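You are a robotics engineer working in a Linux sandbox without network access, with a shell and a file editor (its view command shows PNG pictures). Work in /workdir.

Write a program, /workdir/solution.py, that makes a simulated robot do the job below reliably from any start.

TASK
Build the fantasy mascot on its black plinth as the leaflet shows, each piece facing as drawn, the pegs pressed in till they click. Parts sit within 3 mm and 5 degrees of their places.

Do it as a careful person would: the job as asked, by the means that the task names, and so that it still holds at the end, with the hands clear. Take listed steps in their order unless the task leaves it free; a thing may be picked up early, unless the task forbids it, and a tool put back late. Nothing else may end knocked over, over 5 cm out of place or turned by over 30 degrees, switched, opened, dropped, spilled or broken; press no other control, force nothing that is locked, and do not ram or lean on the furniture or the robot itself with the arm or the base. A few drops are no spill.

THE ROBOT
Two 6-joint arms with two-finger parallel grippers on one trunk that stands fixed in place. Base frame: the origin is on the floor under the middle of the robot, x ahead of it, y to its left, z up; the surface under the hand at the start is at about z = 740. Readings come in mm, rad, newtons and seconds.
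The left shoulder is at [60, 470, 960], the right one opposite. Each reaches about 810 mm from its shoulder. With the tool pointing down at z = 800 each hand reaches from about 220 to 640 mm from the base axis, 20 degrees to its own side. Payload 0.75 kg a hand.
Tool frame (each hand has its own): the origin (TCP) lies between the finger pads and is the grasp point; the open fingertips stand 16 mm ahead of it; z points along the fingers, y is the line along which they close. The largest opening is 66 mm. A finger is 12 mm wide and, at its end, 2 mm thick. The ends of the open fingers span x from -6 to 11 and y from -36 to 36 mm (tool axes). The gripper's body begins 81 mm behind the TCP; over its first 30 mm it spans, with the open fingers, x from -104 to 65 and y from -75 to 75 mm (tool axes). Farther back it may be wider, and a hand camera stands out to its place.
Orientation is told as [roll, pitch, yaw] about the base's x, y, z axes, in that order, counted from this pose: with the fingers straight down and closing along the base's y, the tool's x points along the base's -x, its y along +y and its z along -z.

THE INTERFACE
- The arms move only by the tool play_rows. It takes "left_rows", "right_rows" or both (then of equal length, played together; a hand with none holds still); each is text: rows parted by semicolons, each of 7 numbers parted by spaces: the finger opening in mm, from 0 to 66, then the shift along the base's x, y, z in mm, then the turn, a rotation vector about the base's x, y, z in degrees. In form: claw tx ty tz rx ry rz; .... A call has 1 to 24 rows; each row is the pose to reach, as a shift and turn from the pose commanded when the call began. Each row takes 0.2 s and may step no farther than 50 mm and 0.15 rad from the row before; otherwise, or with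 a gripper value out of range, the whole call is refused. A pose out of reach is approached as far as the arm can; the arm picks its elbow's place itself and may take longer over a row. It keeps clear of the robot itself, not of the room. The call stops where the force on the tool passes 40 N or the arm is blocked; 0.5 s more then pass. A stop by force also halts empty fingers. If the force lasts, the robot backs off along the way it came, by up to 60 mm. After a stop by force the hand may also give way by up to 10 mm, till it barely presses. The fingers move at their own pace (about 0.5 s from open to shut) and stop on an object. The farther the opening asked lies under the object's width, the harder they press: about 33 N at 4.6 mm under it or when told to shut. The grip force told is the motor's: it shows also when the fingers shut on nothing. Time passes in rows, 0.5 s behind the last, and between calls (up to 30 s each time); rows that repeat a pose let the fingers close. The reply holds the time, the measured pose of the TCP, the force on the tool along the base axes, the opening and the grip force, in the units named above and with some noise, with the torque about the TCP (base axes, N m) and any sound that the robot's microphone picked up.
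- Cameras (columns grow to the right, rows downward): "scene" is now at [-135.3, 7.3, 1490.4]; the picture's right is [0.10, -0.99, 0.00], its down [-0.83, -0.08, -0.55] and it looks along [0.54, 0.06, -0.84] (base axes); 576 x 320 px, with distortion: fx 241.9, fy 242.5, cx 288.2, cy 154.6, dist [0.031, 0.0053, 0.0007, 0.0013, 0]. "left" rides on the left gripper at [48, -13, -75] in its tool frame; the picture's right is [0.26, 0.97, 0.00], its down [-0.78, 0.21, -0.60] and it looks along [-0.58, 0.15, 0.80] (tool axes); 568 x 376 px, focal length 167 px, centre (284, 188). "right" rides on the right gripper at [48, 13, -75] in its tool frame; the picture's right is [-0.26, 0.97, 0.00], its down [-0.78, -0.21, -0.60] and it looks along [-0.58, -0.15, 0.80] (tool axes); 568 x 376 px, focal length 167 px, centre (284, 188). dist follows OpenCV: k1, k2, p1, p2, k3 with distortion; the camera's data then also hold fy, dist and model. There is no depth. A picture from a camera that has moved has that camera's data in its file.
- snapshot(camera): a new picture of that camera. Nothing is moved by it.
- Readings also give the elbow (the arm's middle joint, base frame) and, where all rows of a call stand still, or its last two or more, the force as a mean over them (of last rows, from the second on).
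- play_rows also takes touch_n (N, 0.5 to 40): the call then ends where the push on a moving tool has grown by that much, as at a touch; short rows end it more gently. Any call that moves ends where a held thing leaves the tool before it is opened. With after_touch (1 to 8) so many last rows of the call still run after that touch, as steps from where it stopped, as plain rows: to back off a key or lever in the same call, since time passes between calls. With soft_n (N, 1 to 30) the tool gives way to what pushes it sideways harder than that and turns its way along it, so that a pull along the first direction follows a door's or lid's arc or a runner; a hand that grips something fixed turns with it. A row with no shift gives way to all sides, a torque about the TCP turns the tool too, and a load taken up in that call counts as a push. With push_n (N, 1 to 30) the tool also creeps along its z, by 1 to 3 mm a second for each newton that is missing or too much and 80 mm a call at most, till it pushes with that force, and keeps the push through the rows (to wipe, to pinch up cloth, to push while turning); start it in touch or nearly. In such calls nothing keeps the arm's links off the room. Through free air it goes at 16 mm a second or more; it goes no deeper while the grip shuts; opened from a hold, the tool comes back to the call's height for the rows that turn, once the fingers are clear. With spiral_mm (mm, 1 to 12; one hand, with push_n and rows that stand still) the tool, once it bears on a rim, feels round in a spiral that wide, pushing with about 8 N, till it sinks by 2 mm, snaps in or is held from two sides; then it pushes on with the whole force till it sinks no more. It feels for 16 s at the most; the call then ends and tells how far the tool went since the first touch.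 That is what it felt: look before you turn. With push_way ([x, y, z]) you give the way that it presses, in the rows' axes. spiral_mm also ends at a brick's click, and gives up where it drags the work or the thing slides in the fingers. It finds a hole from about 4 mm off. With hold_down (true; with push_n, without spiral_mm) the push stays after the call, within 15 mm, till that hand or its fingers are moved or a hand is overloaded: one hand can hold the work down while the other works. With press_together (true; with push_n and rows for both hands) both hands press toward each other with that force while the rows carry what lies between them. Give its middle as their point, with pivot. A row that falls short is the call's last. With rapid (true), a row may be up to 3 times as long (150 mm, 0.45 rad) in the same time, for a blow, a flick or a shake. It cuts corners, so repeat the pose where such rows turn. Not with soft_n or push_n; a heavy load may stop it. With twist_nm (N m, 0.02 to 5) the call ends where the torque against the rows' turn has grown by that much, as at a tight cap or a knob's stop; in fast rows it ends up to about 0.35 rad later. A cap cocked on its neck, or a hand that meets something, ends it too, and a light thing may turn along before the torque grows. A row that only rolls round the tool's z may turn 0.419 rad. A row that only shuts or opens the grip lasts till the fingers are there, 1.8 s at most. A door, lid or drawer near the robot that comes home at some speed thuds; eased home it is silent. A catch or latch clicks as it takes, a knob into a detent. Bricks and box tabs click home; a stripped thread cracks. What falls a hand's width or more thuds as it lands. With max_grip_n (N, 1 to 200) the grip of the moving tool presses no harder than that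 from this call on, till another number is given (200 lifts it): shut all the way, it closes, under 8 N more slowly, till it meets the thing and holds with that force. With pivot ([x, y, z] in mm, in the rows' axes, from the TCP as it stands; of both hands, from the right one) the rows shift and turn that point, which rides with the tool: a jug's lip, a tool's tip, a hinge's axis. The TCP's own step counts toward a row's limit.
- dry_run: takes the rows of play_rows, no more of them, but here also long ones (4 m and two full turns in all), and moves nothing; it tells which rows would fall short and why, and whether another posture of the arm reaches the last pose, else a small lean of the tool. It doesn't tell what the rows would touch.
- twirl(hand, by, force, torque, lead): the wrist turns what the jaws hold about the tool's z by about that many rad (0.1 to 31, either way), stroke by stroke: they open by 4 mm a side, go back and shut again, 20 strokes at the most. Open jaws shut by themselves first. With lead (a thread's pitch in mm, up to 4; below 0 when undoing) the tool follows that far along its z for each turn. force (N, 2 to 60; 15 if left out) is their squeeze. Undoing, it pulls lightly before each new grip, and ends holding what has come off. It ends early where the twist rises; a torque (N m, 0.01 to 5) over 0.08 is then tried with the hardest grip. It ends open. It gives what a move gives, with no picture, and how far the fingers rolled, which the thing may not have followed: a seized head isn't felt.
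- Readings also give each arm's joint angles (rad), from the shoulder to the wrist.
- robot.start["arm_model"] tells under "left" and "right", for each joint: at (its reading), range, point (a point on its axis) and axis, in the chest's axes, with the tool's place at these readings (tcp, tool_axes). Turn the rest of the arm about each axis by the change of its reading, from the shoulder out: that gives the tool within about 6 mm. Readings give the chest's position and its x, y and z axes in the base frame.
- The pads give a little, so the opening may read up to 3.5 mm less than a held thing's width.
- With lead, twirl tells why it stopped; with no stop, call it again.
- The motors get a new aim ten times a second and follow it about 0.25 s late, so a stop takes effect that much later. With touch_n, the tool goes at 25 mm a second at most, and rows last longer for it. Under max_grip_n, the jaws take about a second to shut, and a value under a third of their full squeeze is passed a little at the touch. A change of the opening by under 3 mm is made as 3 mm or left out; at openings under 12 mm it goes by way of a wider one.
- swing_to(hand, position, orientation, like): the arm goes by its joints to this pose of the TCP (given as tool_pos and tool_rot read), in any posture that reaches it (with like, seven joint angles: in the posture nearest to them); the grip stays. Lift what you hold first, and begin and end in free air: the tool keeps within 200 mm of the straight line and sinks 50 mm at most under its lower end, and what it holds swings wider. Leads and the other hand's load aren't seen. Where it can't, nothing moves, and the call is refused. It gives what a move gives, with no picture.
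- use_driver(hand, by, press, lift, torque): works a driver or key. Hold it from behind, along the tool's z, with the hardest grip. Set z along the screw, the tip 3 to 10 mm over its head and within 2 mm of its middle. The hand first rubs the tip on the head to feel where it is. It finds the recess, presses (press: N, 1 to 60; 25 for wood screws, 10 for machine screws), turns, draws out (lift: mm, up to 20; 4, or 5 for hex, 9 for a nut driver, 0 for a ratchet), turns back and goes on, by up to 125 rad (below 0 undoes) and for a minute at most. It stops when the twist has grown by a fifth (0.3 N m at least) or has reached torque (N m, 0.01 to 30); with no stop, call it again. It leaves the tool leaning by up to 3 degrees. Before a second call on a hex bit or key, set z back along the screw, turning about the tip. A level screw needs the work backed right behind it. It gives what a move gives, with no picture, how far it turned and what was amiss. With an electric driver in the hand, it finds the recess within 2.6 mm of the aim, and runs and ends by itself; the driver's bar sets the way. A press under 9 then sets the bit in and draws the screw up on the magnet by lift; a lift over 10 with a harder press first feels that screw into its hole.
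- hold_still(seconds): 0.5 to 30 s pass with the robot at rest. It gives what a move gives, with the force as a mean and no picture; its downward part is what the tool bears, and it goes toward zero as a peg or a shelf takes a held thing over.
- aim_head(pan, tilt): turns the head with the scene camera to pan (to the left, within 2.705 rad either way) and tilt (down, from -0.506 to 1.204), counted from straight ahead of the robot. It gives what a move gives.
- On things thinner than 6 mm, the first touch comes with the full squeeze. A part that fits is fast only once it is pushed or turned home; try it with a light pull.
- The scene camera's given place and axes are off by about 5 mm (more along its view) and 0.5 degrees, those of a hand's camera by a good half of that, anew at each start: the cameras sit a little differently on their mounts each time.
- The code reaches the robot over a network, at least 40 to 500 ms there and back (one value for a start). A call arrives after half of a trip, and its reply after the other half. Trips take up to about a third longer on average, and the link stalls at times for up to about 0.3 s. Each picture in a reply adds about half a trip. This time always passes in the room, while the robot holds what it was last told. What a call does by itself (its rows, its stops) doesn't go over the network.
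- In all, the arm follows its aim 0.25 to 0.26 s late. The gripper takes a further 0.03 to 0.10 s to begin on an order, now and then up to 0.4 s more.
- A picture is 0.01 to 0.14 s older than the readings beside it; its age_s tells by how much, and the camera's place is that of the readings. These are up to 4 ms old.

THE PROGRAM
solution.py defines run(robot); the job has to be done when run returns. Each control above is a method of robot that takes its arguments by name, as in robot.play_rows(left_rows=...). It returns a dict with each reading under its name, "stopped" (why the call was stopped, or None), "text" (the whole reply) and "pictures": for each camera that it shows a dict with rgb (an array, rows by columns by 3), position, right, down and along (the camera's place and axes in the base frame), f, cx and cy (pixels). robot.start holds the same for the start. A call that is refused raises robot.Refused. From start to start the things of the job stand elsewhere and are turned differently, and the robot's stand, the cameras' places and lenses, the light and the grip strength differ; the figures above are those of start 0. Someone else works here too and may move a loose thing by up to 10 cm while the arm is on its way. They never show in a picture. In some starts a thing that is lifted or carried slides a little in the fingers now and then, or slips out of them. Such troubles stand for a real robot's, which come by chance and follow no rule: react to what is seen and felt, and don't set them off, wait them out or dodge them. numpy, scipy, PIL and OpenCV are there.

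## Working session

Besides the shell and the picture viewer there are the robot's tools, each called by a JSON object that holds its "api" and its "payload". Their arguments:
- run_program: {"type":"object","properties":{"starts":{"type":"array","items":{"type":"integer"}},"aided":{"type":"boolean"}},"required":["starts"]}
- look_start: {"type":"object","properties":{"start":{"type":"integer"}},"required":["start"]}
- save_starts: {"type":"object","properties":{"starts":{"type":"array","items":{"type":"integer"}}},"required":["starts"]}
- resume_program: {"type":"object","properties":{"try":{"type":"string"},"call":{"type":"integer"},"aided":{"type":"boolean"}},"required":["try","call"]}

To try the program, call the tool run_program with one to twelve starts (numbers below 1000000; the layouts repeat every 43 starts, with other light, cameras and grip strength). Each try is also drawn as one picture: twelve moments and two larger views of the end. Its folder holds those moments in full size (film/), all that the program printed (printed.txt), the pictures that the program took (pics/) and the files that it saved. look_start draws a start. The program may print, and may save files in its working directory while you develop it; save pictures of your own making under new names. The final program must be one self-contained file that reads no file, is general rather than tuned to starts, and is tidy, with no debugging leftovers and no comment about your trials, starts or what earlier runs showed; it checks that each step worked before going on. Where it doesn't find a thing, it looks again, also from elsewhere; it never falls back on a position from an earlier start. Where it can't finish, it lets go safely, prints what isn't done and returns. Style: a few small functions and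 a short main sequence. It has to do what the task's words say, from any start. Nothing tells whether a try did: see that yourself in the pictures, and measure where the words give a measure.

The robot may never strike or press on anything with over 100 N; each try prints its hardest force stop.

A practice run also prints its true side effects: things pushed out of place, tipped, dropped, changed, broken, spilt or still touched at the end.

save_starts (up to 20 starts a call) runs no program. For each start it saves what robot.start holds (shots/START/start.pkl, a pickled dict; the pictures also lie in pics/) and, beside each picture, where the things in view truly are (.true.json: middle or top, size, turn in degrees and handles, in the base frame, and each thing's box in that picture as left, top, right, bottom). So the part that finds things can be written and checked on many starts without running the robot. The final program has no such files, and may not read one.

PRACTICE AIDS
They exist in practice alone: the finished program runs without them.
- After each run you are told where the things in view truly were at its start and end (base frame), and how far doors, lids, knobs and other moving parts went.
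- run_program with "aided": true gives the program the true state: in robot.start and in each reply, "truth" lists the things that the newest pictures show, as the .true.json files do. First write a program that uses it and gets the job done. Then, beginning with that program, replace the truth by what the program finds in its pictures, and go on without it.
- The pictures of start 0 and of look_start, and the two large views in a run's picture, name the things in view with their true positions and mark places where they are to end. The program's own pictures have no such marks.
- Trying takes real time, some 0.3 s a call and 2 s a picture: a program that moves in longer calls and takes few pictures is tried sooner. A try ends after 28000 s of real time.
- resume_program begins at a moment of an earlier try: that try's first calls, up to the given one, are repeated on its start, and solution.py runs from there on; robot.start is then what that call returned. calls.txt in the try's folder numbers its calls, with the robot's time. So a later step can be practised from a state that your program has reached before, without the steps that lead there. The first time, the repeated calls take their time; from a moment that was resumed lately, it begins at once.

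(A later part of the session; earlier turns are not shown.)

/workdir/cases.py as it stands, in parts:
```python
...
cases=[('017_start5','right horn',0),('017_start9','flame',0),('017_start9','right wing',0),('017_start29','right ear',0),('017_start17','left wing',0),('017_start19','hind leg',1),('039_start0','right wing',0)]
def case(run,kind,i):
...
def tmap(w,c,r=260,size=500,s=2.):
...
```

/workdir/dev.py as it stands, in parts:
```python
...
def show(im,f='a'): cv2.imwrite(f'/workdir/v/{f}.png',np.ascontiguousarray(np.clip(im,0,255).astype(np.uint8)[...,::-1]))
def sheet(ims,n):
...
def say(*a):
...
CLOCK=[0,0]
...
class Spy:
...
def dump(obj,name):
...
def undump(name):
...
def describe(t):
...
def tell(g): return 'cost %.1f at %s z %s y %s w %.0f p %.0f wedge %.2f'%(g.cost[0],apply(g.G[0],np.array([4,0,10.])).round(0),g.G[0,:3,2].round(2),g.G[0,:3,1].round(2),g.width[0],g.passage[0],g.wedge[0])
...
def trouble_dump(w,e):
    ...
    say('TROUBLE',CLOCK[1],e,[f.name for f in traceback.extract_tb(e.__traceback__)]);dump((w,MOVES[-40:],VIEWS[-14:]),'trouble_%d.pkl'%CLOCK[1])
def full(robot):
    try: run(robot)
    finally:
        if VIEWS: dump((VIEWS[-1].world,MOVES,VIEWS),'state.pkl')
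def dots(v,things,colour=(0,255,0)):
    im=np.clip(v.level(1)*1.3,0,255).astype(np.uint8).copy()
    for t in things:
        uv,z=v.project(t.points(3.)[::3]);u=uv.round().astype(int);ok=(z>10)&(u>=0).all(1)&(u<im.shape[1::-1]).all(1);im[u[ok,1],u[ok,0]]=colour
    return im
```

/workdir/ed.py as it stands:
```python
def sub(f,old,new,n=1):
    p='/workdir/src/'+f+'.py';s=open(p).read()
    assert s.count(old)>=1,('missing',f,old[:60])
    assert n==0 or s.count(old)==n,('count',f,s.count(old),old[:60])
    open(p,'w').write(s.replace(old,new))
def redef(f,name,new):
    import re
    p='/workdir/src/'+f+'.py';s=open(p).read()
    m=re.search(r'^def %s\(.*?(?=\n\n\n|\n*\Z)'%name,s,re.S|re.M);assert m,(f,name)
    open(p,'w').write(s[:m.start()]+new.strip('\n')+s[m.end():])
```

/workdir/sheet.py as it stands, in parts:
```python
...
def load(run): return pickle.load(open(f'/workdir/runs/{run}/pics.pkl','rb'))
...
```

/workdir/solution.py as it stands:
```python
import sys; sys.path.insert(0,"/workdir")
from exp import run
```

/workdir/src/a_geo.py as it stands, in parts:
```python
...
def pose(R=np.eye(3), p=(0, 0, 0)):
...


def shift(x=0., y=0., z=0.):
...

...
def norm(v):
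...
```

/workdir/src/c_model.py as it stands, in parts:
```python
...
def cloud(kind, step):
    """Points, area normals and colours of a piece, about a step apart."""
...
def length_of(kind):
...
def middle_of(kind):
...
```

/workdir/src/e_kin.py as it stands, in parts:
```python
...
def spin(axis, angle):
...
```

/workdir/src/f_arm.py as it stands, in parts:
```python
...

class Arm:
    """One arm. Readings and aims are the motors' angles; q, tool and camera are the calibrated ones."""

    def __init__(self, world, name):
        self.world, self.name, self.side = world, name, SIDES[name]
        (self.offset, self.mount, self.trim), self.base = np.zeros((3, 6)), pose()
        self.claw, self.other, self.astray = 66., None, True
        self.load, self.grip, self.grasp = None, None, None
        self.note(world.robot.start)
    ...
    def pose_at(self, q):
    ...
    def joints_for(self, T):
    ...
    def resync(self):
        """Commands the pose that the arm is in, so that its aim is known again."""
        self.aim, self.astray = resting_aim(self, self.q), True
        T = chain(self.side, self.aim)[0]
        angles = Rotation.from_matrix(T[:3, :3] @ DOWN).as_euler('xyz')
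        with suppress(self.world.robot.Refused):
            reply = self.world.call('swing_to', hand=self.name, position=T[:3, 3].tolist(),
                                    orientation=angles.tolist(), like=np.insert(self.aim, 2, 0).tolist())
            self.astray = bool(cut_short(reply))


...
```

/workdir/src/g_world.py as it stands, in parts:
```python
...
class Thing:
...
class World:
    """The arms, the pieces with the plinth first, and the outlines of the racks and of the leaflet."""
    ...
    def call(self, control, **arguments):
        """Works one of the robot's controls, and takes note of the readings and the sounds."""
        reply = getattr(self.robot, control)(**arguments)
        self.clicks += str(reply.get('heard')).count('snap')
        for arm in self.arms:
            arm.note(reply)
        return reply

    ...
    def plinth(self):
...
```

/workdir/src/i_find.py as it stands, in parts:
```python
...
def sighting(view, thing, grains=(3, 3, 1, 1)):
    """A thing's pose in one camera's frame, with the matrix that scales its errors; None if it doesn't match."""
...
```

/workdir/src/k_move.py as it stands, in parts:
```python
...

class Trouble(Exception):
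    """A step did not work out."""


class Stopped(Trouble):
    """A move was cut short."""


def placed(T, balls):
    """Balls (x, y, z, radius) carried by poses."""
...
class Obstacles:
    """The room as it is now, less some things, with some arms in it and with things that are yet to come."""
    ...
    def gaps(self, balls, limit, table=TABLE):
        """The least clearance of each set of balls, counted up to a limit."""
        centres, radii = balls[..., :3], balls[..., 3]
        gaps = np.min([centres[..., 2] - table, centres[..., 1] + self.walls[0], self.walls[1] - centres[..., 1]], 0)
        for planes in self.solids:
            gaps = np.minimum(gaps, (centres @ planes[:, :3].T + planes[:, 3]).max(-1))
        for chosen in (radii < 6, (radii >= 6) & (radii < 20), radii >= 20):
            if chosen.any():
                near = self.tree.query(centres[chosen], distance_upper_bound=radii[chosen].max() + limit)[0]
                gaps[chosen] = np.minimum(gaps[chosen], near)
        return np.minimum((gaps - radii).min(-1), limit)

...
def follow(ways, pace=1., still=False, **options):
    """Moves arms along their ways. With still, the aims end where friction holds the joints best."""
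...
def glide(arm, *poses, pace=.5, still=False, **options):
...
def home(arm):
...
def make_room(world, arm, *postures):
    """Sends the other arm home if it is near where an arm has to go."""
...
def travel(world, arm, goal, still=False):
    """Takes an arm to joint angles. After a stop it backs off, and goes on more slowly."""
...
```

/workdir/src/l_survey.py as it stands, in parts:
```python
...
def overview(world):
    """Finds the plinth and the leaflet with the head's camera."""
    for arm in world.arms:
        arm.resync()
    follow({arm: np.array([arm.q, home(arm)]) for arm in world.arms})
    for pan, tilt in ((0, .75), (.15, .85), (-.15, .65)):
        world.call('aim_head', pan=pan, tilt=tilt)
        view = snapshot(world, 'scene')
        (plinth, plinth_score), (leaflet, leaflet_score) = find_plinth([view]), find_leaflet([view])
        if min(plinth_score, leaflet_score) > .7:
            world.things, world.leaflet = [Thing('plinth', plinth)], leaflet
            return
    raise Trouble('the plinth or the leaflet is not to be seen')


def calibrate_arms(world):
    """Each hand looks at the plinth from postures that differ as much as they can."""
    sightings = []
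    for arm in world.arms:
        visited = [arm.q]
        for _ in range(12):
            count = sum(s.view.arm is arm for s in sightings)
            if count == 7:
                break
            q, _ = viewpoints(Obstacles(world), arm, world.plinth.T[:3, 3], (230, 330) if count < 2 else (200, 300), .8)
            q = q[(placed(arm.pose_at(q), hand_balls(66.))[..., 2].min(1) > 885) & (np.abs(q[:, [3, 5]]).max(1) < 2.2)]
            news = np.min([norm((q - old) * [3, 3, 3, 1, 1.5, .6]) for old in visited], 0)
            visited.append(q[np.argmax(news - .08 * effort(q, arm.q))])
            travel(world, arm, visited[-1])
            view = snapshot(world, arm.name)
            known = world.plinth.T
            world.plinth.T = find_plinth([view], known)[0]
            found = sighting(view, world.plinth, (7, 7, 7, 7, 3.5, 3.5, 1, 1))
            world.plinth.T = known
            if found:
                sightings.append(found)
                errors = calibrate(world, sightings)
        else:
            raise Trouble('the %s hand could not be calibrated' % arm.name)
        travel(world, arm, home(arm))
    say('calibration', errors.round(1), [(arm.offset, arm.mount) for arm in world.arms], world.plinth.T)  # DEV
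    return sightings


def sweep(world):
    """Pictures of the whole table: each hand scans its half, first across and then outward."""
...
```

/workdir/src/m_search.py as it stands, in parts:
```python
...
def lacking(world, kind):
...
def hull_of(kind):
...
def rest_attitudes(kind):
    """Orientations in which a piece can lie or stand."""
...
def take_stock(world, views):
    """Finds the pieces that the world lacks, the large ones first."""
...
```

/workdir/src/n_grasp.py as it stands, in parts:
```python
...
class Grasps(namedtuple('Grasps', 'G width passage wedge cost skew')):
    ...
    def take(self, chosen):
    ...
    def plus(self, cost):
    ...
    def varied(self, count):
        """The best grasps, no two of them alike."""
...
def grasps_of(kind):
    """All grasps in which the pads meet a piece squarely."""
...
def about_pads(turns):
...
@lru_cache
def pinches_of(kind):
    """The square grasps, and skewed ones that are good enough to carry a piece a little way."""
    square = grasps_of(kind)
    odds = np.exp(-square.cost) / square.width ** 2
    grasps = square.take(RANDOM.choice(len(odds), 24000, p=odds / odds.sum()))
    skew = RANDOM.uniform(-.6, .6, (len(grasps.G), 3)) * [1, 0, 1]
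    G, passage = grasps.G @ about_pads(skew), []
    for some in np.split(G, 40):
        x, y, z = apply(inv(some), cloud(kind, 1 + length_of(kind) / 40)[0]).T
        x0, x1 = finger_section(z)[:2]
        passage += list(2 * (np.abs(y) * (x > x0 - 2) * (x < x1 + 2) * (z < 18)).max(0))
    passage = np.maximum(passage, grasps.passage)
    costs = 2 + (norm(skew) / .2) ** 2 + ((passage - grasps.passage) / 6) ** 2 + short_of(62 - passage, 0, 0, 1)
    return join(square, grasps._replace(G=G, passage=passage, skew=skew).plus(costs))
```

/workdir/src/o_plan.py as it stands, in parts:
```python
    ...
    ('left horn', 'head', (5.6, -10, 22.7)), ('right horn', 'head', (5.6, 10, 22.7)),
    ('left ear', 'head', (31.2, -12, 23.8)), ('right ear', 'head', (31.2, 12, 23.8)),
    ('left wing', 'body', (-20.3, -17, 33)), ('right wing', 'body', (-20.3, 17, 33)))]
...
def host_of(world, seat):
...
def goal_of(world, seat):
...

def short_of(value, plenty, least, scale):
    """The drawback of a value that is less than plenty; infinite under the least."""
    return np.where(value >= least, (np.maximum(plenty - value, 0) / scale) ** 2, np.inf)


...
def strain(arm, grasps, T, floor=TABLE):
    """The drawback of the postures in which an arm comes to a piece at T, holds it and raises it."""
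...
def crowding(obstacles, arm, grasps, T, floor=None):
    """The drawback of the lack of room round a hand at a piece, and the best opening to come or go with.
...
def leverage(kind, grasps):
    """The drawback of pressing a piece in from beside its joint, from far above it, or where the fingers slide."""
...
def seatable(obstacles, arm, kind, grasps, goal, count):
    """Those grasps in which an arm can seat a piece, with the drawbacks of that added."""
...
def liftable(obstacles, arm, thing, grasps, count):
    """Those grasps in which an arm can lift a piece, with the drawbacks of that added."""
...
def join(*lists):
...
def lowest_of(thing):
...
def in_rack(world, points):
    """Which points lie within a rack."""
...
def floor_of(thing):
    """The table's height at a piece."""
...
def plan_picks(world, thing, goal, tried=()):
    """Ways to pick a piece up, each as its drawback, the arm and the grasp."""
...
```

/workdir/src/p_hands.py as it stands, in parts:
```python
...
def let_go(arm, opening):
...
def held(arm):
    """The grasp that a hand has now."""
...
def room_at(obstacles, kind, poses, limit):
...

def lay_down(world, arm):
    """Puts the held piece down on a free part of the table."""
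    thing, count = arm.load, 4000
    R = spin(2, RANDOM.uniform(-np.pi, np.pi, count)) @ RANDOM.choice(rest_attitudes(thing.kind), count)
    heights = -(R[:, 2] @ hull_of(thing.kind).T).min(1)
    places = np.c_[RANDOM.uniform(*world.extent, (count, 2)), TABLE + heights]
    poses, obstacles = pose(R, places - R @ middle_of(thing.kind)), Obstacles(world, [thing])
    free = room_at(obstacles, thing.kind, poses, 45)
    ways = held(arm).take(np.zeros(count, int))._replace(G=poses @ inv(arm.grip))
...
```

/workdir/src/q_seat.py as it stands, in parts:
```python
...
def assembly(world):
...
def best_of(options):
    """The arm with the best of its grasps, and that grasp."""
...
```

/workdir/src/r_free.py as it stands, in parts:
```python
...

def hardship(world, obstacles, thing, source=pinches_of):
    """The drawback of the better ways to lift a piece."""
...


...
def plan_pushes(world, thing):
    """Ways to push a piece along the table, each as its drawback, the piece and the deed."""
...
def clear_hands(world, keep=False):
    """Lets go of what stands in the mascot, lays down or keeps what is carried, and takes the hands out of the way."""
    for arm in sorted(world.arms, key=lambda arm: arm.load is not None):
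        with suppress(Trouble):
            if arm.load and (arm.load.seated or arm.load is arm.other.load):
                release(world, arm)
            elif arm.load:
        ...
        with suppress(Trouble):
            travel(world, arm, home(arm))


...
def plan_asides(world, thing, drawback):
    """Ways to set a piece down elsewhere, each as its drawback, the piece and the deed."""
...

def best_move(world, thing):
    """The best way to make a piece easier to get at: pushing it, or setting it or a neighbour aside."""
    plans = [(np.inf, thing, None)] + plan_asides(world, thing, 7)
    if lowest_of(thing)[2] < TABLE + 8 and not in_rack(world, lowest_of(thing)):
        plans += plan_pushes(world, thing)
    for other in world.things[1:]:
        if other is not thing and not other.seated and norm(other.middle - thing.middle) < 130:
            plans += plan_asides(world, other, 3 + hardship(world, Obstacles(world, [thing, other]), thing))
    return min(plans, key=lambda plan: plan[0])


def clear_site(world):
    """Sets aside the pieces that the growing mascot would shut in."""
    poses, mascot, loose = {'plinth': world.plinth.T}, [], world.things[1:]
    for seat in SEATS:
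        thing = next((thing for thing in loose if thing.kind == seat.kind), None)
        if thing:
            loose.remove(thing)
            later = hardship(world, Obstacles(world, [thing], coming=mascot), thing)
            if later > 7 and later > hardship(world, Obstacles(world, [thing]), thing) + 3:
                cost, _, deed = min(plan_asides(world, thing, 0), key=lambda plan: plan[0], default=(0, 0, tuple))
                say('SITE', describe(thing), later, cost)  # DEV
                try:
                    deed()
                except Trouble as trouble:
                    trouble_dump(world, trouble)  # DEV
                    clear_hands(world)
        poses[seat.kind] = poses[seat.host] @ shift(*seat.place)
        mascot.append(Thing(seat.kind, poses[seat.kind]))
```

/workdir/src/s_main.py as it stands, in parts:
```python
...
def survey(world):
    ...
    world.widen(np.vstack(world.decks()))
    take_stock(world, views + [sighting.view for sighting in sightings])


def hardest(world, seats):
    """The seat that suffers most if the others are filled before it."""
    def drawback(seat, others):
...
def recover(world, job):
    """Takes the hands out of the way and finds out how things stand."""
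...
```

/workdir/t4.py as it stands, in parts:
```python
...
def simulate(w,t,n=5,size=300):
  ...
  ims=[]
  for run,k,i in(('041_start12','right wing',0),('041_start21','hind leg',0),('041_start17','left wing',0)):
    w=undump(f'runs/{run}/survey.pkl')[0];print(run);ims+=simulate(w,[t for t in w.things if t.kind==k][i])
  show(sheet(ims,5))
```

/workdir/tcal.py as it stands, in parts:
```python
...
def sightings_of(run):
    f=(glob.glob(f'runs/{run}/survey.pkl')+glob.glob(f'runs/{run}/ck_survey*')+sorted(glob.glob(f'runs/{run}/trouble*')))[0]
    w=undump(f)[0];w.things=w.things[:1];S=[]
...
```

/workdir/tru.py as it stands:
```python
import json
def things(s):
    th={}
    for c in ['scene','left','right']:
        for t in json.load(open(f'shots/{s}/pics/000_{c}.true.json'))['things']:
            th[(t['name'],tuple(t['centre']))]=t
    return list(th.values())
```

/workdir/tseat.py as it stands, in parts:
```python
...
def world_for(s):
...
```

View /workdir/v/a.png

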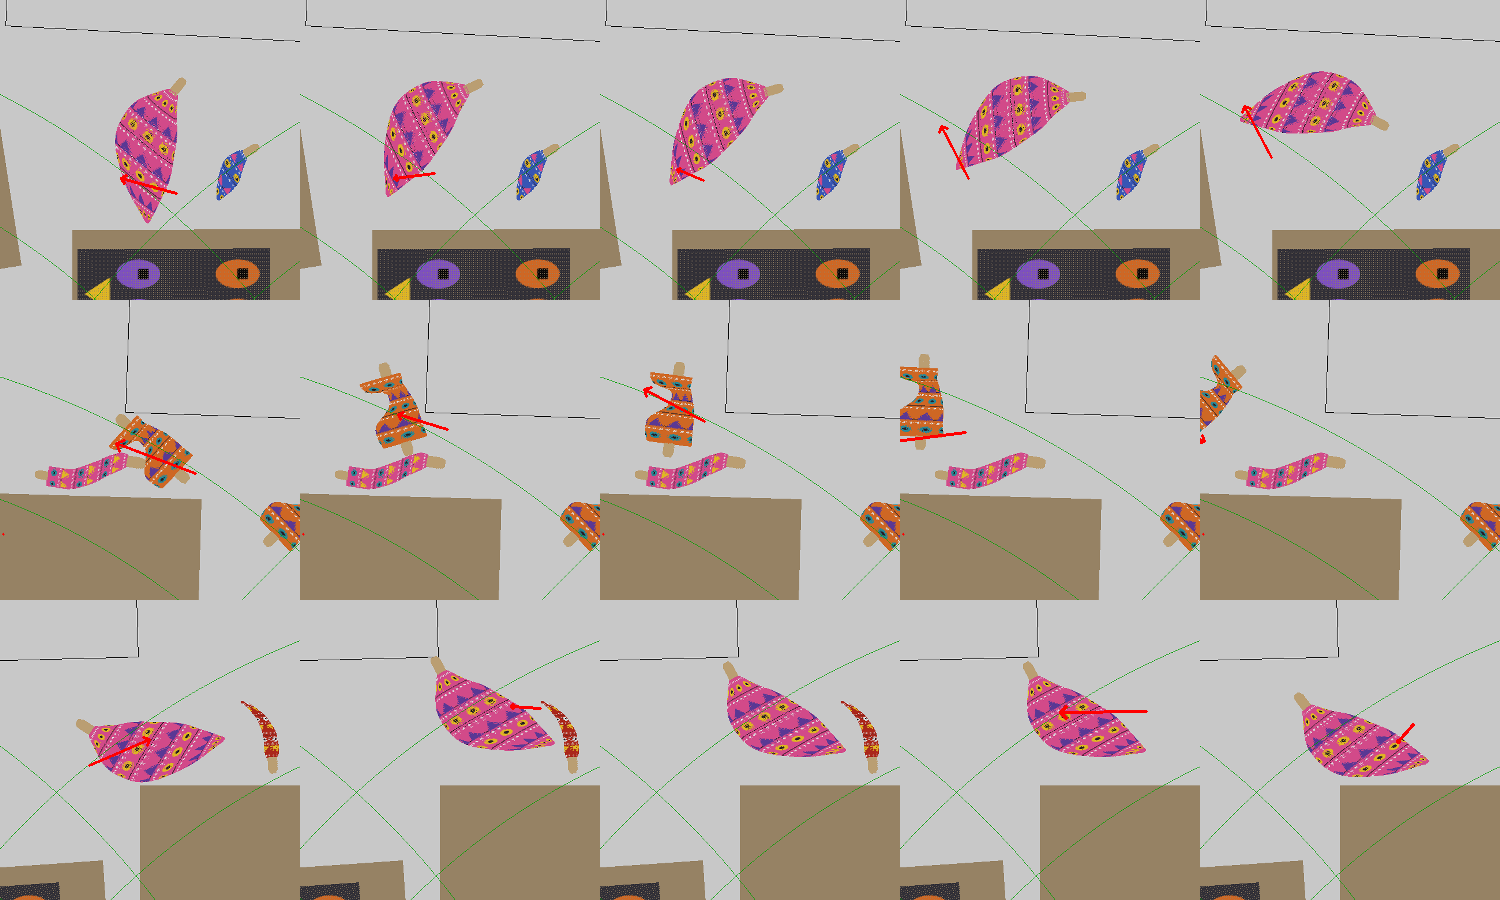

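```bash
cd /workdir; python3 - <<'E'
from ed import *
redef('n_grasp','pinches_of','''
def pinches_of(kind):
    """The square grasps, and skewed ones that are good enough to carry a piece a little way."""
    square, count = grasps_of(kind), 20000
    odds = np.exp(-square.cost) / square.width
    grasps = square.take(RANDOM.choice(len(odds), count, p=odds / odds.sum()))
    skew = RANDOM.uniform(-.6, .6, (count, 3)) * [1, 0, 1] * np.minimum(18 / grasps.width, 1)[:, None]
    G = grasps.G @ pose(p=RANDOM.uniform([-4, 0, -1.5], [4, 0, 0], (count, 3))) @ about_pads(skew)
    points, passages, misses = cloud(kind, 1.2 + length_of(kind) / 120)[0].astype(np.float32), [], []
    for some in np.split(inv(G).astype(np.float32), 200):
        x, y, z = np.moveaxis(some[:, :3, :3] @ points.T + some[:, :3, 3:], 1, 0)
        within = np.minimum(6 + .24 * (16 - z) - np.abs(x - PAD_MIDDLE), 16 - z)
        outer, inner = (np.array([((side * y + np.minimum(z, 0) / 7) * (within > margin)).max(1) for side in (1, -1)])
                        for margin in (-2, 1))
        passages += list(2 * (np.abs(y) * (within > -2)).max(1))
        misses += list(((outer - inner) ** 2).sum(0))
    passage = np.maximum(passages, grasps.passage)
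    costs = 1.5 + (norm(skew) / .22) ** 2 + np.array(misses) / 3
    return join(square, grasps._replace(G=G, passage=passage, skew=skew).plus(np.where((costs < 14) & (passage < 62), costs, np.inf)))
''')
sub('r_free',"""            later = hardship(world, Obstacles(world, [thing], coming=mascot), thing)
            if later > 7 and later > hardship(world, Obstacles(world, [thing]), thing) + 3:""","""            later = hardship(world, Obstacles(world, [thing], coming=mascot), thing, grasps_of)
            if later > 7 and later > hardship(world, Obstacles(world, [thing]), thing) + 3:""")
E
cat > t5.py <<'E'
from t4 import *
for k in ('hind leg','right wing','left ear','flame','body'):
    t0=time.time();g=grasps_of(k);t1=time.time();p=pinches_of(k);print(k,len(g.cost),len(p.cost),'%.1f %.1f s'%(t1-t0,time.time()-t1))
def rep(w,t):
    o=Obstacles(w,[t]);L={a:liftable(o,a,t,pinches_of(t.kind),200) for a in w.arms}
    try: a,g=best_of(L);print('   ',t.kind,'%s %s skew %s'%(a.name,tell(g),np.degrees(g.skew[0]).round()))
    except Trouble: print('   ',t.kind,'none')
for run,k in(('041_start12','left ear'),('041_start21','right wing'),('041_start12','hind leg')):
    w=undump(f'runs/{run}/survey.pkl')[0];[rep(w,t) for t in w.things if t.kind==k]
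rep(*case(*cases[-1])[:2])
w=undump('runs/041_start17/survey.pkl')[0];t=[t for t in w.things if t.kind=='left wing'][0];simulate(w,t,1);rep(w,t);simulate(w,t,1);rep(w,t)
E
time python3 t5.py
```

```text
hind leg 6190 24853 0.3 0.8 s
right wing 2514 20266 0.8 1.7 s
left ear 1728 20423 0.3 0.5 s
flame 5944 25523 0.3 0.7 s
body 637 10763 0.4 2.2 s
    left ear right cost 11.3 at [  4.   0. -10.] z [-0.84  0.49  0.23] y [-0.47 -0.87  0.11] w 6 p 13 wedge 0.00 skew [29.  0. -1.]
    right wing right cost 7.3 at [  0.   2. -12.] z [-0.35 -0.89  0.27] y [ 0.92 -0.39 -0.07] w 7 p 10 wedge 0.00 skew [ 21.  -0. -10.]
    hind leg left cost 8.4 at [-2.  3. 50.] z [ 0.5  -0.75  0.44] y [ 0.86  0.4  -0.3 ] w 39 p 42 wedge 0.05 skew [-15.   0.  -8.]
    hind leg right cost 0.4 at [-2.  0. 48.] z [ 0.02 -0.97  0.26] y [-1.    0.    0.06] w 40 p 41 wedge 0.03 skew [ 0. -0.  0.]
    right wing right cost 5.6 at [ -0.   1. -16.] z [-0.21 -0.69  0.69] y [ 0.98 -0.18  0.13] w 7 p 10 wedge 0.00 skew [12.  0. -2.]
  hardship 30.0 best 22.4 ('push', 'right', 'left wing') 10 s
    left wing left cost 13.9 at [ -0.   4. -14.] z [ 0.16 -0.86  0.49] y [ 0.99  0.13 -0.1 ] w 7 p 10 wedge 0.00 skew [-9.  0. -1.]
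  hardship 18.7 best 11.5 ('push', 'right', 'left wing') 5 s
    left wing left cost 5.9 at [ -0.   3. -11.] z [-0.   -0.97  0.26] y [ 1. -0. -0.] w 7 p 8 wedge 0.00 skew [ 0. -0. -0.]
real	0m25.785s
user	0m25.934s
sys	0m0.364s
```

```bash
cd /workdir; python3 - <<'E'
from ed import *
sub('g_world',"""        reply = getattr(self.robot, control)(**arguments)
""","""        try:
            reply = getattr(self.robot, control)(**arguments)
        except self.robot.Refused as refusal:
            raise Trouble('a move was refused') from refusal
""")
sub('f_arm',"with suppress(self.world.robot.Refused):","with suppress(Trouble):")
sub('k_move','''class Trouble(Exception):
    """A step did not work out."""


class Stopped(Trouble):
    """A move was cut short."""


''','')
sub('f_arm','''class Arm:''','''class Trouble(Exception):
    """A step did not work out."""


class Stopped(Trouble):
    """A move was cut short."""


class Arm:''')
sub('l_survey',"""    follow({arm: np.array([arm.q, home(arm)]) for arm in world.arms})
    for pan, tilt in ((0, .75), (.15, .85), (-.15, .65)):
""","""    for pan, tilt in ((0, .75), (.15, .85), (-.15, .65)):
        with suppress(Stopped):
            follow({arm: np.array([arm.q, home(arm)]) for arm in world.arms})
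""")
sub('l_survey',"""            travel(world, arm, visited[-1])
""","""            with suppress(Trouble):
                travel(world, arm, visited[-1])
""")
sub('l_survey',"""        travel(world, arm, home(arm))
""","""        with suppress(Trouble):
            travel(world, arm, home(arm))
""")
sub('s_main',"""    take_stock(world, views + [sighting.view for sighting in sightings])
""","""    take_stock(world, views + [sighting.view for sighting in sightings])
    for _ in range(2):
        if any(lacking(world, seat.kind) for seat in SEATS):
            take_stock(world, sweep(world))
""")
sub('s_main',"""        except Trouble as trouble:
            trouble_dump(world, trouble)  # DEV
            with suppress(Trouble):
                recover(world, job)
            if 'can get at the' in str(trouble) and _ > 1: break  # DEV
    clear_hands(world)  # DEV
""","""        except (Trouble, ValueError):
            trouble_dump(world, sys.exc_info()[1])  # DEV
            with suppress(Trouble, ValueError):
                recover(world, job)
""")
sub('r_free',"""                except Trouble as trouble:
                    trouble_dump(world, trouble)  # DEV
""","""                except Trouble:
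                    trouble_dump(world, sys.exc_info()[1])  # DEV
""")
redef('s_main','run','''
def build(world):
    """Follows the leaflet step by step."""
    for _, step in groupby(SEATS, lambda seat: seat.kind.split()[-1]):
        seats = list(step)
        while seats:
            seat = hardest(world, seats)
            seats.remove(seat)
            if not fill(world, seat):
                print('Not done: the %s stands in its seat, but no click was heard.' % seat.kind)


def run(robot):
    world = World(robot)
    try:
        survey(world)
        clear_site(world)
        build(world)
    except Trouble as trouble:
        fitted = sum(thing.seated for thing in world.things)
        print('Not done: %s, so only %d of the %d pieces are fitted.' % (trouble, fitted, len(SEATS)))
    if world.things:
        clear_hands(world)
''')
s=open('dev.py').read()
i=s.index('def full(robot)');j=s.index('def dots')
s=s[:i]+'''_fill,_clear_site=fill,clear_site
def clear_site(w):
    dump((w,),'survey.pkl');say('FOUND',len(w.things)-1,w.extent.ravel());_clear_site(w)
def fill(w,seat):
    try: return seat.host!='plinth' and not host_of(w,seat).seated or _fill(w,seat)
    except Trouble as e: say('GAVE UP',e);print(e);clear_hands(w);return True
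    finally: dump((w,),'ck%d_%d.pkl'%(len(assembly(w))-1,CLOCK[1]))
def full(robot):
    try: run(Spy(robot))
    finally:
        if VIEWS: dump((VIEWS[-1].world,MOVES,VIEWS),'state.pkl')
'''+s[j:]
open('dev.py','w').write(s)
E
cat > build.py <<'E'
import glob,sys,symtable,builtins,re
parts=[''.join(l for l in open(f) if not l.rstrip().endswith('# DEV')).strip('\n') for f in sorted(glob.glob('/workdir/src/[a-y]_*.py'))]
s='\n\n\n'.join(parts)+'\n';out=sys.argv[1] if sys.argv[1:] else '/workdir/final.py';open(out,'w').write(s)
top=symtable.symtable(s,out,'exec');defined={x.get_name() for x in top.get_symbols() if x.is_assigned() or x.is_imported() or x.is_namespace()};used=set()
def walk(t):
    for x in t.get_symbols():
        if (t is top or x.is_global()) and x.is_referenced(): used.add(x.get_name())
        elif t.get_type()=='function' and x.is_local() and not x.is_referenced() and x.get_name() not in('_','self') and not any(x.get_name() in [y.get_name() for y in c.get_symbols()] for c in t.get_children()): print('unused local',t.get_name(),x.get_name())
    for c in t.get_children(): walk(c)
walk(top);print(len(s.split('\n')),'lines; undefined',used-defined-set(dir(builtins)),'unused',defined-used-{'run','__doc__'},'long',sum(len(l)>130 for l in s.split('\n')))
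E
python3 build.py; printf 'import sys; sys.path.insert(0,"/workdir")\nfrom dev import full as run\n' > stub.py; cp stub.py solution.py
cat > t6.py <<'E'
from dev import *
import dev
dev.say=lambda *a:0
for run in sys.argv[1:]:
    w=undump((glob.glob(f'runs/{run}/survey.pkl')+glob.glob(f'runs/{run}/ck_survey*'))[0])[0];out=[];t0=time.time()
    for seat in SEATS:
        u=[u for u in w.things if u.kind==seat.kind and not u.seated]
        if not u: u=[Thing(seat.kind,None)];w.things+=u
        else:
            p=plan_picks(w,u[0],goal_of(w,seat));out.append('%s %s'%(seat.kind.replace('left ','l').replace('right ','r')[:6],'%.0f/%d'%(p[0][0],p[0][3]) if p else 'NONE'))
        u[0].T=goal_of(w,seat);u[0].seated=True
    print(run,', '.join(out),'%.0f s'%(time.time()-t0),flush=True)
E
(python3 t6.py 039_start0 039_start32 > o1.txt 2>&1 & python3 t6.py 041_start5 041_start21 >o2.txt 2>&1; wait); cat o1.txt o2.txt
```

```text
unused local box ys
unused local box zs
unused local loft_cloud bare
unused local genexpr .0
unused local genexpr .0
unused local genexpr .0
unused local row_steps marks
unused local genexpr .0
unused local finger_section z
unused local finger_balls x0
unused local finger_balls x1
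unused local finger_balls r
unused local genexpr .0
unused local front tool
unused local genexpr .0
unused local fit hidden
unused local genexpr .0
unused local __init__ without
unused local genexpr .0
unused local follow pace
unused local genexpr .0
unused local genexpr .0
unused local calibrate_arms errors
unused local genexpr .0
unused local sweep x
unused local sweep y
unused local genexpr .0
unused local genexpr .0
unused local genexpr .0
unused local genexpr .0
unused local genexpr .0
unused local best_views around
unused local stands_out points
unused local identify place
unused local identify views
unused local identify fronts
unused local identify maps
unused local identify grain
unused local genexpr .0
unused local genexpr .0
unused local stations x
unused local stations root
unused local stations tip
unused local pad_spots x0
unused local pad_spots x1
unused local pad_spots back
unused local genexpr .0
unused local genexpr margin
unused local genexpr .0
unused local genexpr .0
unused local in_rack points
unused local genexpr .0
unused local genexpr .0
unused local both_views world
unused local match grains
unused local sways arm
unused local genexpr .0
unused local genexpr .0
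unused local genexpr .0
unused local genexpr .0
unused local press_anew obstacles
unused local poke obstacles
unused local poke pokes
unused local hardship obstacles
unused local hardship thing
unused local hardship source
unused local outlook world
unused local genexpr .0
unused local plan_asides thing
unused local plan_asides drawback
unused local clear_site cost
unused local genexpr .0
unused local genexpr .0
unused local genexpr .0
unused local fetch goal
unused local fetch hand_overs
unused local genexpr .0
2711 lines; undefined set() unused {'Seat'} long 6
039_start0 front  8/1, front  5/1, hind l 6/1, hind l 6/1, body 4/0, spine 5/0, spine 5/0, spine 4/0, spine 5/0, spine 3/0, tail 12/2, flame 6/1, neck 4/1, head 2/0, lhorn 2/0, rhorn 5/1, lear 5/1, rear 6/1, lwing 8/1, rwing NONE 30 s
039_start32 front  6/1, front  6/1, hind l 5/1, hind l 5/1, body 4/0, spine 5/0, spine 5/0, spine 4/0, spine 5/0, spine 5/0, tail 6/1, flame 9/2, neck 2/0, head 2/0, lhorn 5/0, rhorn 5/1, lear 5/1, rear 6/1, lwing 12/1, rwing 11/1 22 s
041_start5 front  9/2, front  6/0, hind l 5/1, hind l 7/2, body NONE, spine 3/0, spine 5/0, spine 2/0, spine 1/0, spine 1/0, tail 5/0, flame 12/2, neck 5/1, head 4/0, lhorn 14/1, rhorn NONE, lear 5/1, rear 6/1, lwing 19/2, rwing 13/1 22 s
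041_start21 front  6/1, front  4/1, hind l NONE, hind l 14/2, body 4/0, spine 5/0, spine 4/0, spine 5/0, spine 5/0, spine 3/0, tail NONE, flame 7/1, neck 3/1, head 4/0, lhorn 3/0, rhorn 6/1, lear 13/1, rear 5/1, lwing 10/2, rwing NONE 23 s
```

```bash
cd /workdir; python3 - <<'E'
s=open('build.py').read();i=s.index("        elif t.get_type");j=s.index("    for c in t.get_children(): walk");open('build.py','w').write(s[:i]+s[j:])
E
cat > t3.py <<'E'
from cases import *
w,t,seat=case('041_start5','body',0);print(describe(t),w.plinth.T);goal=goal_of(w,seat);o=Obstacles(w,[t]);g=grasps_of('body')
for a in w.arms:
    s1=strain(a,g,t.T,floor_of(t));s2=strain(a,g,goal);c1=crowding(o,a,g,t.T,floor_of(t))[0];c2=crowding(o,a,g,goal)[0];l=leverage('body',g)
    print(a.name,[np.isfinite(x).sum() for x in(s1,c1,s1+c1,s2,c2,s2+c2,s1+s2,s1+s2+c1+c2)])
    for name,c in(('pick',s1+c1),('seat',s2+c2+l)):
        h=g.plus(c)
        for i in np.argsort(h.cost)[:3]: print('   ',name,tell(h.take([i])))
print(best_move(w,t)[0])
show(tmap(w,[400,0,0],400,800))
E
python3 t3.py
```

```text
body [409.1 226.  771.2] yaw -74 tilt 0 low 737.6 [[  0.709  -0.705  -0.002 492.678]
 [  0.705   0.709   0.003  -5.476]
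 [ -0.001  -0.004   1.    761.597]
 [  0.      0.      0.      1.   ]]Traceback (most recent call last):
  File "/workdir/t3.py", line 4, in <module>
    s1=strain(a,g,t.T,floor_of(t));s2=strain(a,g,goal);c1=crowding(o,a,g,t.T,floor_of(t))[0];c2=crowding(o,a,g,goal)[0];l=leverage('body',g)
                                                          ~~~~~~~~^^^^^^^^^^^^^^^^^^^^^^^
  File "/workdir/src/o_plan.py", line 61, in crowding
    rest = np.minimum(obstacles.gaps(forearm_balls(arm.side, q), 25), 4 * trunk_gap(arm, q)).min(0)
                      ~~~~~~~~~~~~~~^^^^^^^^^^^^^^^^^^^^^^^^^^^^^^^^
  File "/workdir/src/k_move.py", line 68, in gaps
    near = self.tree.query(centres[chosen], distance_upper_bound=radii[chosen].max() + limit)[0]
           ~~~~~~~~~~~~~~~^^^^^^^^^^^^^^^^^^^^^^^^^^^^^^^^^^^^^^^^^^^^^^^^^^^^^^^^^^^^^^^^^^^
  File "scipy/spatial/_ckdtree.pyx", line 794, in scipy.spatial._ckdtree.cKDTree.query
ValueError: 'x' must be finite, check for nan or inf values
```

View /workdir/v/a.png

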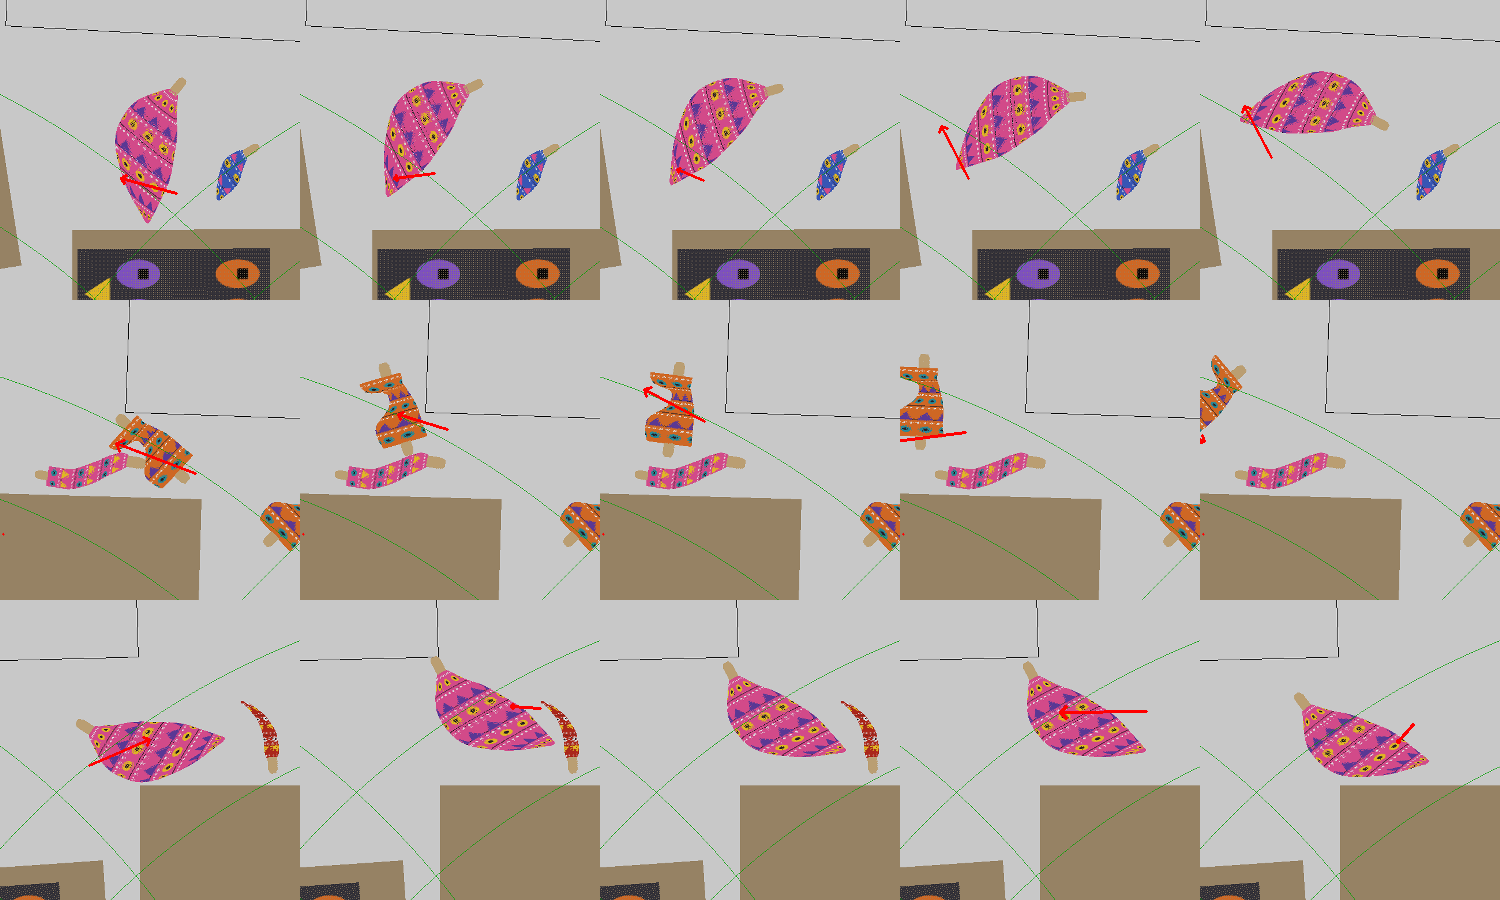

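```bash
cd /workdir; python3 - <<'E'
from ed import *
sub('k_move',"centres, radii = balls[..., :3], balls[..., 3]","centres, radii = np.nan_to_num(balls[..., :3]), balls[..., 3]")
E
python3 t3.py
```

```text
body [409.1 226.  771.2] yaw -74 tilt 0 low 737.6 [[  0.709  -0.705  -0.002 492.678]
 [  0.705   0.709   0.003  -5.476]
 [ -0.001  -0.004   1.    761.597]
 [  0.      0.      0.      1.   ]]
left [np.int64(268), np.int64(244), np.int64(238), np.int64(0), np.int64(0), np.int64(0), np.int64(0), np.int64(0)]
    pick cost 1.2 at [-3. -0. -8.] z [-0.21 -0.   -0.98] y [-0.  1. -0.] w 57 p 58 wedge -0.14
    pick cost 1.3 at [-1. -0. -8.] z [ 0.05 -0.   -1.  ] y [-0.  1. -0.] w 57 p 58 wedge -0.12
    pick cost 1.4 at [ 6. -0. -8.] z [-0.23 -0.   -0.97] y [-0.  1. -0.] w 57 p 58 wedge -0.13
right [np.int64(0), np.int64(0), np.int64(0), np.int64(27), np.int64(118), np.int64(27), np.int64(0), np.int64(0)]
    seat cost 3.7 at [-2. -0.  3.] z [ 0.3  -0.   -0.95] y [-0.  1. -0.] w 58 p 58 wedge -0.04
    seat cost 3.9 at [-2. -0.  0.] z [ 0.3  -0.   -0.95] y [-0.  1. -0.] w 58 p 58 wedge -0.08
    seat cost 3.9 at [-1. -0. -3.] z [ 0.3  -0.   -0.95] y [-0.  1. -0.] w 58 p 58 wedge -0.10
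3.2344607295529784
```

```bash
cd /workdir; cat tseat.py | head -20; cat > t3.py <<'E'
from tseat import *
import tru
g=grasps_of('body');roll=np.degrees(np.arcsin(np.abs(g.G[:,2,1]))).round(-0);print(np.unique((roll/5).round()*5,return_counts=True))
for r in (0,15,30): m=abs(roll-r)<5;print(r,g.cost[m].min(initial=99),g.passage[m].min(initial=99))
for s in range(43):
    w,p=world_for(s);out=[];poses={'plinth':w.plinth.T}
    for x in SEATS: poses[x.kind]=poses[x.host]@shift(*x.place)
    for kind,name in(('body','mascot body'),('head','mascot head')):
        b=[t for t in tru.things(s) if t['name']==name]
        if not b: continue
        b=b[0];T=pose(spin(2,np.radians(b['yaw'])),b['centre'])@shift(*-middle_of(kind));g=grasps_of(kind)
        P=[g.cost+strain(a,g,T,700) for a in w.arms];S=[strain(a,g,poses[kind]) for a in w.arms]
        d=min((p_+s_).min() for p_,s_ in zip(P,S))
        if d>6: out.append('%s %s direct %.0f pick %s seat %s'%(kind,b['centre'][:2],d,np.min(P,1).round(),np.min(S+g.cost,1).round()))
    if out: print(s,p['centre'][:2],p['yaw'],out)
E
python3 t3.py
```

```text
from dev import *
import tru
def world_for(s):
    w=undump('runs/039_start32/ck_survey_172.pkl' if os.path.exists('runs/039_start32/ck_survey_172.pkl') else glob.glob('runs/039_start32/ck_survey*')[0])[0]
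    p=[t for t in tru.things(s) if 'plinth' in t['name']][0]
    w.things=w.things[:1];w.plinth.T=pose(spin(2,np.radians(p['yaw'])),[*p['centre'][:2],762]);w.racks=[r+[0,0,-100] for r in w.racks]
    w.leaflet=shift(x=400)@w.leaflet;w.clutter=np.zeros((0,3));return w,p
if __name__=='__main__':
  for s in map(int,sys.argv[1:]):
    w,p=world_for(s);out=[];t0=time.time()
    for _,step in groupby(SEATS,lambda seat:seat.kind.split()[-1]):
        seats=list(step)
        while seats:
            seat=hardest(w,seats);seats.remove(seat);o=Obstacles(w)
            c=[seatable(o,a,seat.kind,grasps_of(seat.kind),goal_of(w,seat),250).cost.min(initial=99) for a in w.arms]
            out.append('%s %.0f'%(''.join(x[0] for x in seat.kind.split()) if ' ' in seat.kind else seat.kind[:2],min(c)) if min(c)>2.5 else '.')
            t=Thing(seat.kind,goal_of(w,seat));t.seated=True;w.things.append(t)
    print(s,p['centre'][:2],p['yaw'],' '.join(out),flush=True)
(array([0.]), array([637]))
0 0.2727345177389644 57.567230224609375
15 99.0 99.0
30 99.0 99.0
5 [487.0, -5.0] 45.0 ['body [402.0, 226.0] direct inf pick [ 0. inf] seat [inf  2.]']
7 [515.0, 37.0] 31.0 ['body [322.0, 217.0] direct inf pick [0. 5.] seat [inf  1.]']
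14 [451.0, -47.0] 11.0 ['body [271.0, 187.0] direct 7 pick [0. 4.] seat [4. 1.]']
25 [580.0, 71.0] -127.0 ['body [353.0, 367.0] direct inf pick [ 0. inf] seat [inf  6.]']
34 [511.0, -71.0] 3.0 ['body [330.0, 158.0] direct inf pick [0. 2.] seat [inf  1.]']
35 [415.0, -70.0] -90.0 ['body [292.0, 156.0] direct 8 pick [ 0. 11.] seat [1. 0.]']
```

```bash
cd /workdir; python3 - <<'E'
from ed import *
redef('p_hands','lay_down','''
def sequel(world, obstacles, kind, poses):
    """For poses of a piece on the table, the drawback of taking it from there straight to its seat."""
    goal, costs = next(thing.T for thing in blueprint(world) if thing.kind == kind), np.full(len(poses), 30.)
    for arm in world.arms:
        grasps = seatable(obstacles, arm, kind, grasps_of(kind), goal, 100).varied(8)
        for i, cost in enumerate(grasps.cost):
            costs = np.minimum(costs, cost + strain(arm, grasps.take([i])._replace(G=poses @ grasps.G[i]), pose()))
    return costs


def lay_down(world, arm):
    """Puts the held piece down on a free part of the table; a heavy one so that it needs no hand-over."""
    kind, obstacles, count = arm.load.kind, Obstacles(world, [arm.load]), 20000
    attitudes = rest_attitudes(kind)[:1 if kind in BALANCE else None]
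    R = spin(2, RANDOM.uniform(-np.pi, np.pi, count)) @ RANDOM.choice(attitudes, count)
    heights = -(R[:, 2] @ hull_of(kind).T).min(1)
    places = np.c_[RANDOM.uniform(*world.extent + [[-40, 0], [0, 0]], (count, 2)), TABLE + heights]
    poses = pose(R, places - R @ middle_of(kind))
    ways = held(arm).take(np.zeros(count, int))._replace(G=poses @ inv(arm.grip))
    reach = norm(places[:, :2] - [60, 470 * arm.side])
    ways = ways.plus(strain(arm, ways, pose()) + heights / 4 + ((reach - 400) / 150) ** 2
                     + short_of(norm(places - world.plinth.middle), 230, 0, 50))
    ways = ways.plus(short_of(room_at(obstacles, kind, ways.G @ arm.grip, 45), 45, 6, 15))
    if kind in BALANCE:
        ways = ways.plus(sequel(world, obstacles, kind, ways.G @ arm.grip))
    ways = ways.varied(100)
    way = best_of({arm: ways.plus(crowding(obstacles, arm, ways, pose())[0])})[1]
    say('  LAY', way.cost, describe(Thing(kind, way.G[0] @ arm.grip)))  # DEV
    q = arm.joints_for(shift(z=RISE) @ way.G[0])
    make_room(world, arm, q)
    travel(world, arm, q)
    glide(arm, way.G[0], pace=.15)
    let_go(arm, crowding(obstacles, arm, way, pose())[1][0])
''')
sub('o_plan','def short_of(','''def blueprint(world):
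    """The pieces as they will stand in the finished mascot, in the leaflet's order."""
    things = [world.plinth]
    for seat in SEATS:
        host = next(thing for thing in things if thing.kind == seat.host)
        things.append(Thing(seat.kind, host.T @ shift(*seat.place)))
    return things[1:]


def short_of(''')
redef('r_free','clear_site','''
def clear_site(world):
    """Sets aside the pieces that the growing mascot would shut in."""
    mascot, loose = blueprint(world), world.things[1:]
    for count, seat in enumerate(SEATS):
        thing = next((thing for thing in loose if thing.kind == seat.kind), None)
        if thing:
            loose.remove(thing)
            later = hardship(world, Obstacles(world, [thing], coming=mascot[:count]), thing, grasps_of)
            if later > 7 and later > hardship(world, Obstacles(world, [thing]), thing) + 3:
                say('SITE', describe(thing), later)  # DEV
                try:
                    min(plan_asides(world, thing, 0), key=lambda plan: plan[0])[2]()
                except (Trouble, ValueError):
                    trouble_dump(world, sys.exc_info()[1])  # DEV
                    clear_hands(world)
''')
redef('r_free','best_move','''
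def best_move(world, thing):
    """The best way to make a piece easier to get at: pushing it, or setting it or a neighbour aside."""
    plans = [(np.inf, thing, None)] + plan_asides(world, thing, 7)
    if min(plan[0] for plan in plans) > 10:
        if lowest_of(thing)[2] < TABLE + 8 and not in_rack(world, lowest_of(thing)):
            plans += plan_pushes(world, thing)
        for other in world.things[1:]:
            if other is not thing and not other.seated and norm(other.middle - thing.middle) < 130:
                plans += plan_asides(world, other, 3 + hardship(world, Obstacles(world, [thing, other]), thing))
    return min(plans, key=lambda plan: plan[0])
''')
E
cat > t3.py <<'E'
from cases import *
import dev
dev.say=print
class Stop(Exception): pass
def mr(w,arm,q): raise Stop(arm.pose_at(q))
dev.make_room=mr
w,t,seat=case('041_start5','body',0);ims=[tmap(w,[400,0,0],400,600)]
c,_,deed=best_move(w,t);_,arm,_,g=deed.args;arm.load,arm.grip,arm.grasp=t,inv(g.G[0]),g;t0=time.time()
try: lay_down(w,arm)
except Stop as e: t.T=shift(z=-RISE)@e.args[0]@arm.grip
print(time.time()-t0);arm.load=None;print([(p[0],p[1].name,p[3]) for p in plan_picks(w,t,goal_of(w,seat))[:2]])
show(sheet(ims+[tmap(w,[400,0,0],400,600)],2))
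E
python3 t3.py
```

```text
  LAY [11.812] body [311.   86.2 773.6] yaw 83 tilt 0 low 740.0
5.6607255935668945
[(np.float64(4.430709846340177), 'right', 0), (np.float64(4.965443874156971), 'right', 0)]
```

View /workdir/v/a.png

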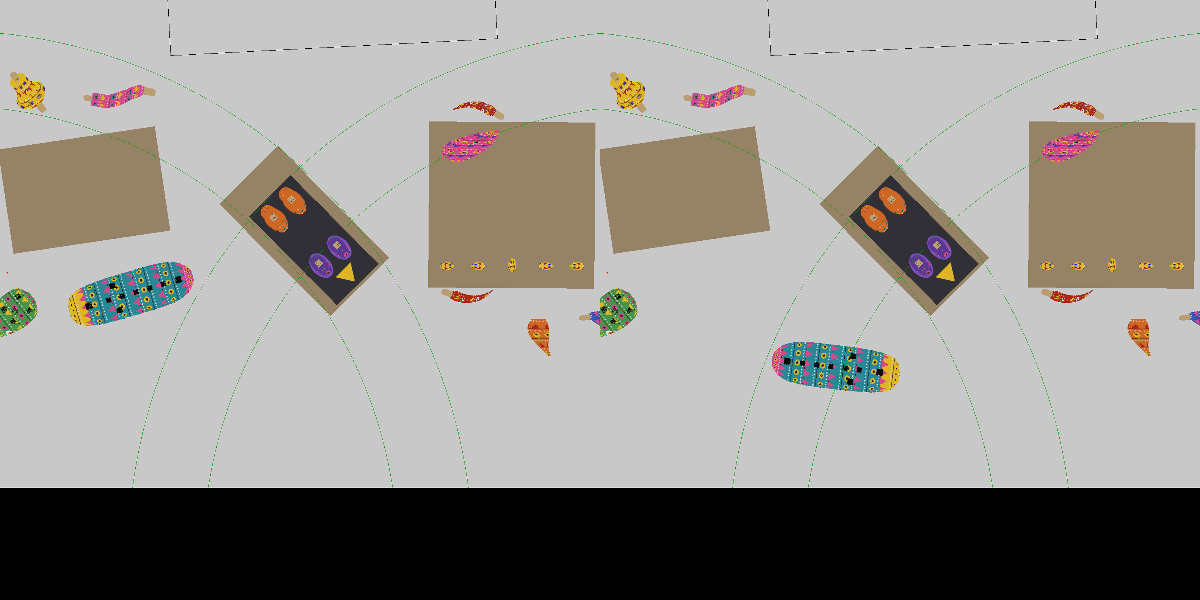

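```bash
cd /workdir; cat > t3.py <<'E'
from dev import *
import tru,json
ims=[];L=[]
for s in range(43):
    T=tru.things(s);L.append((min(t['centre'][0] for t in T),s))
L.sort(reverse=True);print(L)
for m,s in L[:10]+L[20::5]:
    d=json.load(open(f'shots/{s}/pics/000_scene.json'));im=cv2.imread(f'shots/{s}/pics/000_scene.png')[...,::-1]
    x,y=np.mgrid[600:100:-2.,500:-500:-3.];P=np.dstack([x,y,0*x+740])-d['position'];R=np.array([d[k] for k in('right','down','along')]);X=P@R.T
    uv=(X[...,:2]/X[...,2:]*d['f']+[d['cx'],d['cy']]).astype(np.float32);o=cv2.remap(np.ascontiguousarray(im),uv,None,1)
    o[int((600-m)/2),::3]=(255,0,0);o[int((600-300)/2),::6]=(0,0,255);cv2.putText(o,str(s),(3,18),0,.6,(0,255,0),2);ims.append(o)
show(sheet(ims,5))
E
python3 t3.py
```

```text
[(370.0, 18), (370.0, 5), (353.0, 25), (350.0, 40), (346.0, 29), (337.0, 16), (337.0, 1), (334.0, 32), (329.0, 26), (329.0, 23), (323.0, 12), (320.0, 11), (315.0, 27), (310.0, 30), (303.0, 15), (295.0, 17), (294.0, 21), (290.0, 3), (289.0, 28), (289.0, 0), (283.0, 37), (278.0, 6), (275.0, 33), (275.0, 31), (274.0, 42), (273.0, 34), (272.0, 2), (270.0, 10), (267.0, 20), (264.0, 13), (260.0, 41), (260.0, 35), (258.0, 7), (257.0, 36), (256.0, 14), (250.0, 24), (250.0, 22), (249.0, 9), (244.0, 19), (241.0, 8), (236.0, 4), (216.0, 39), (211.0, 38)]
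```

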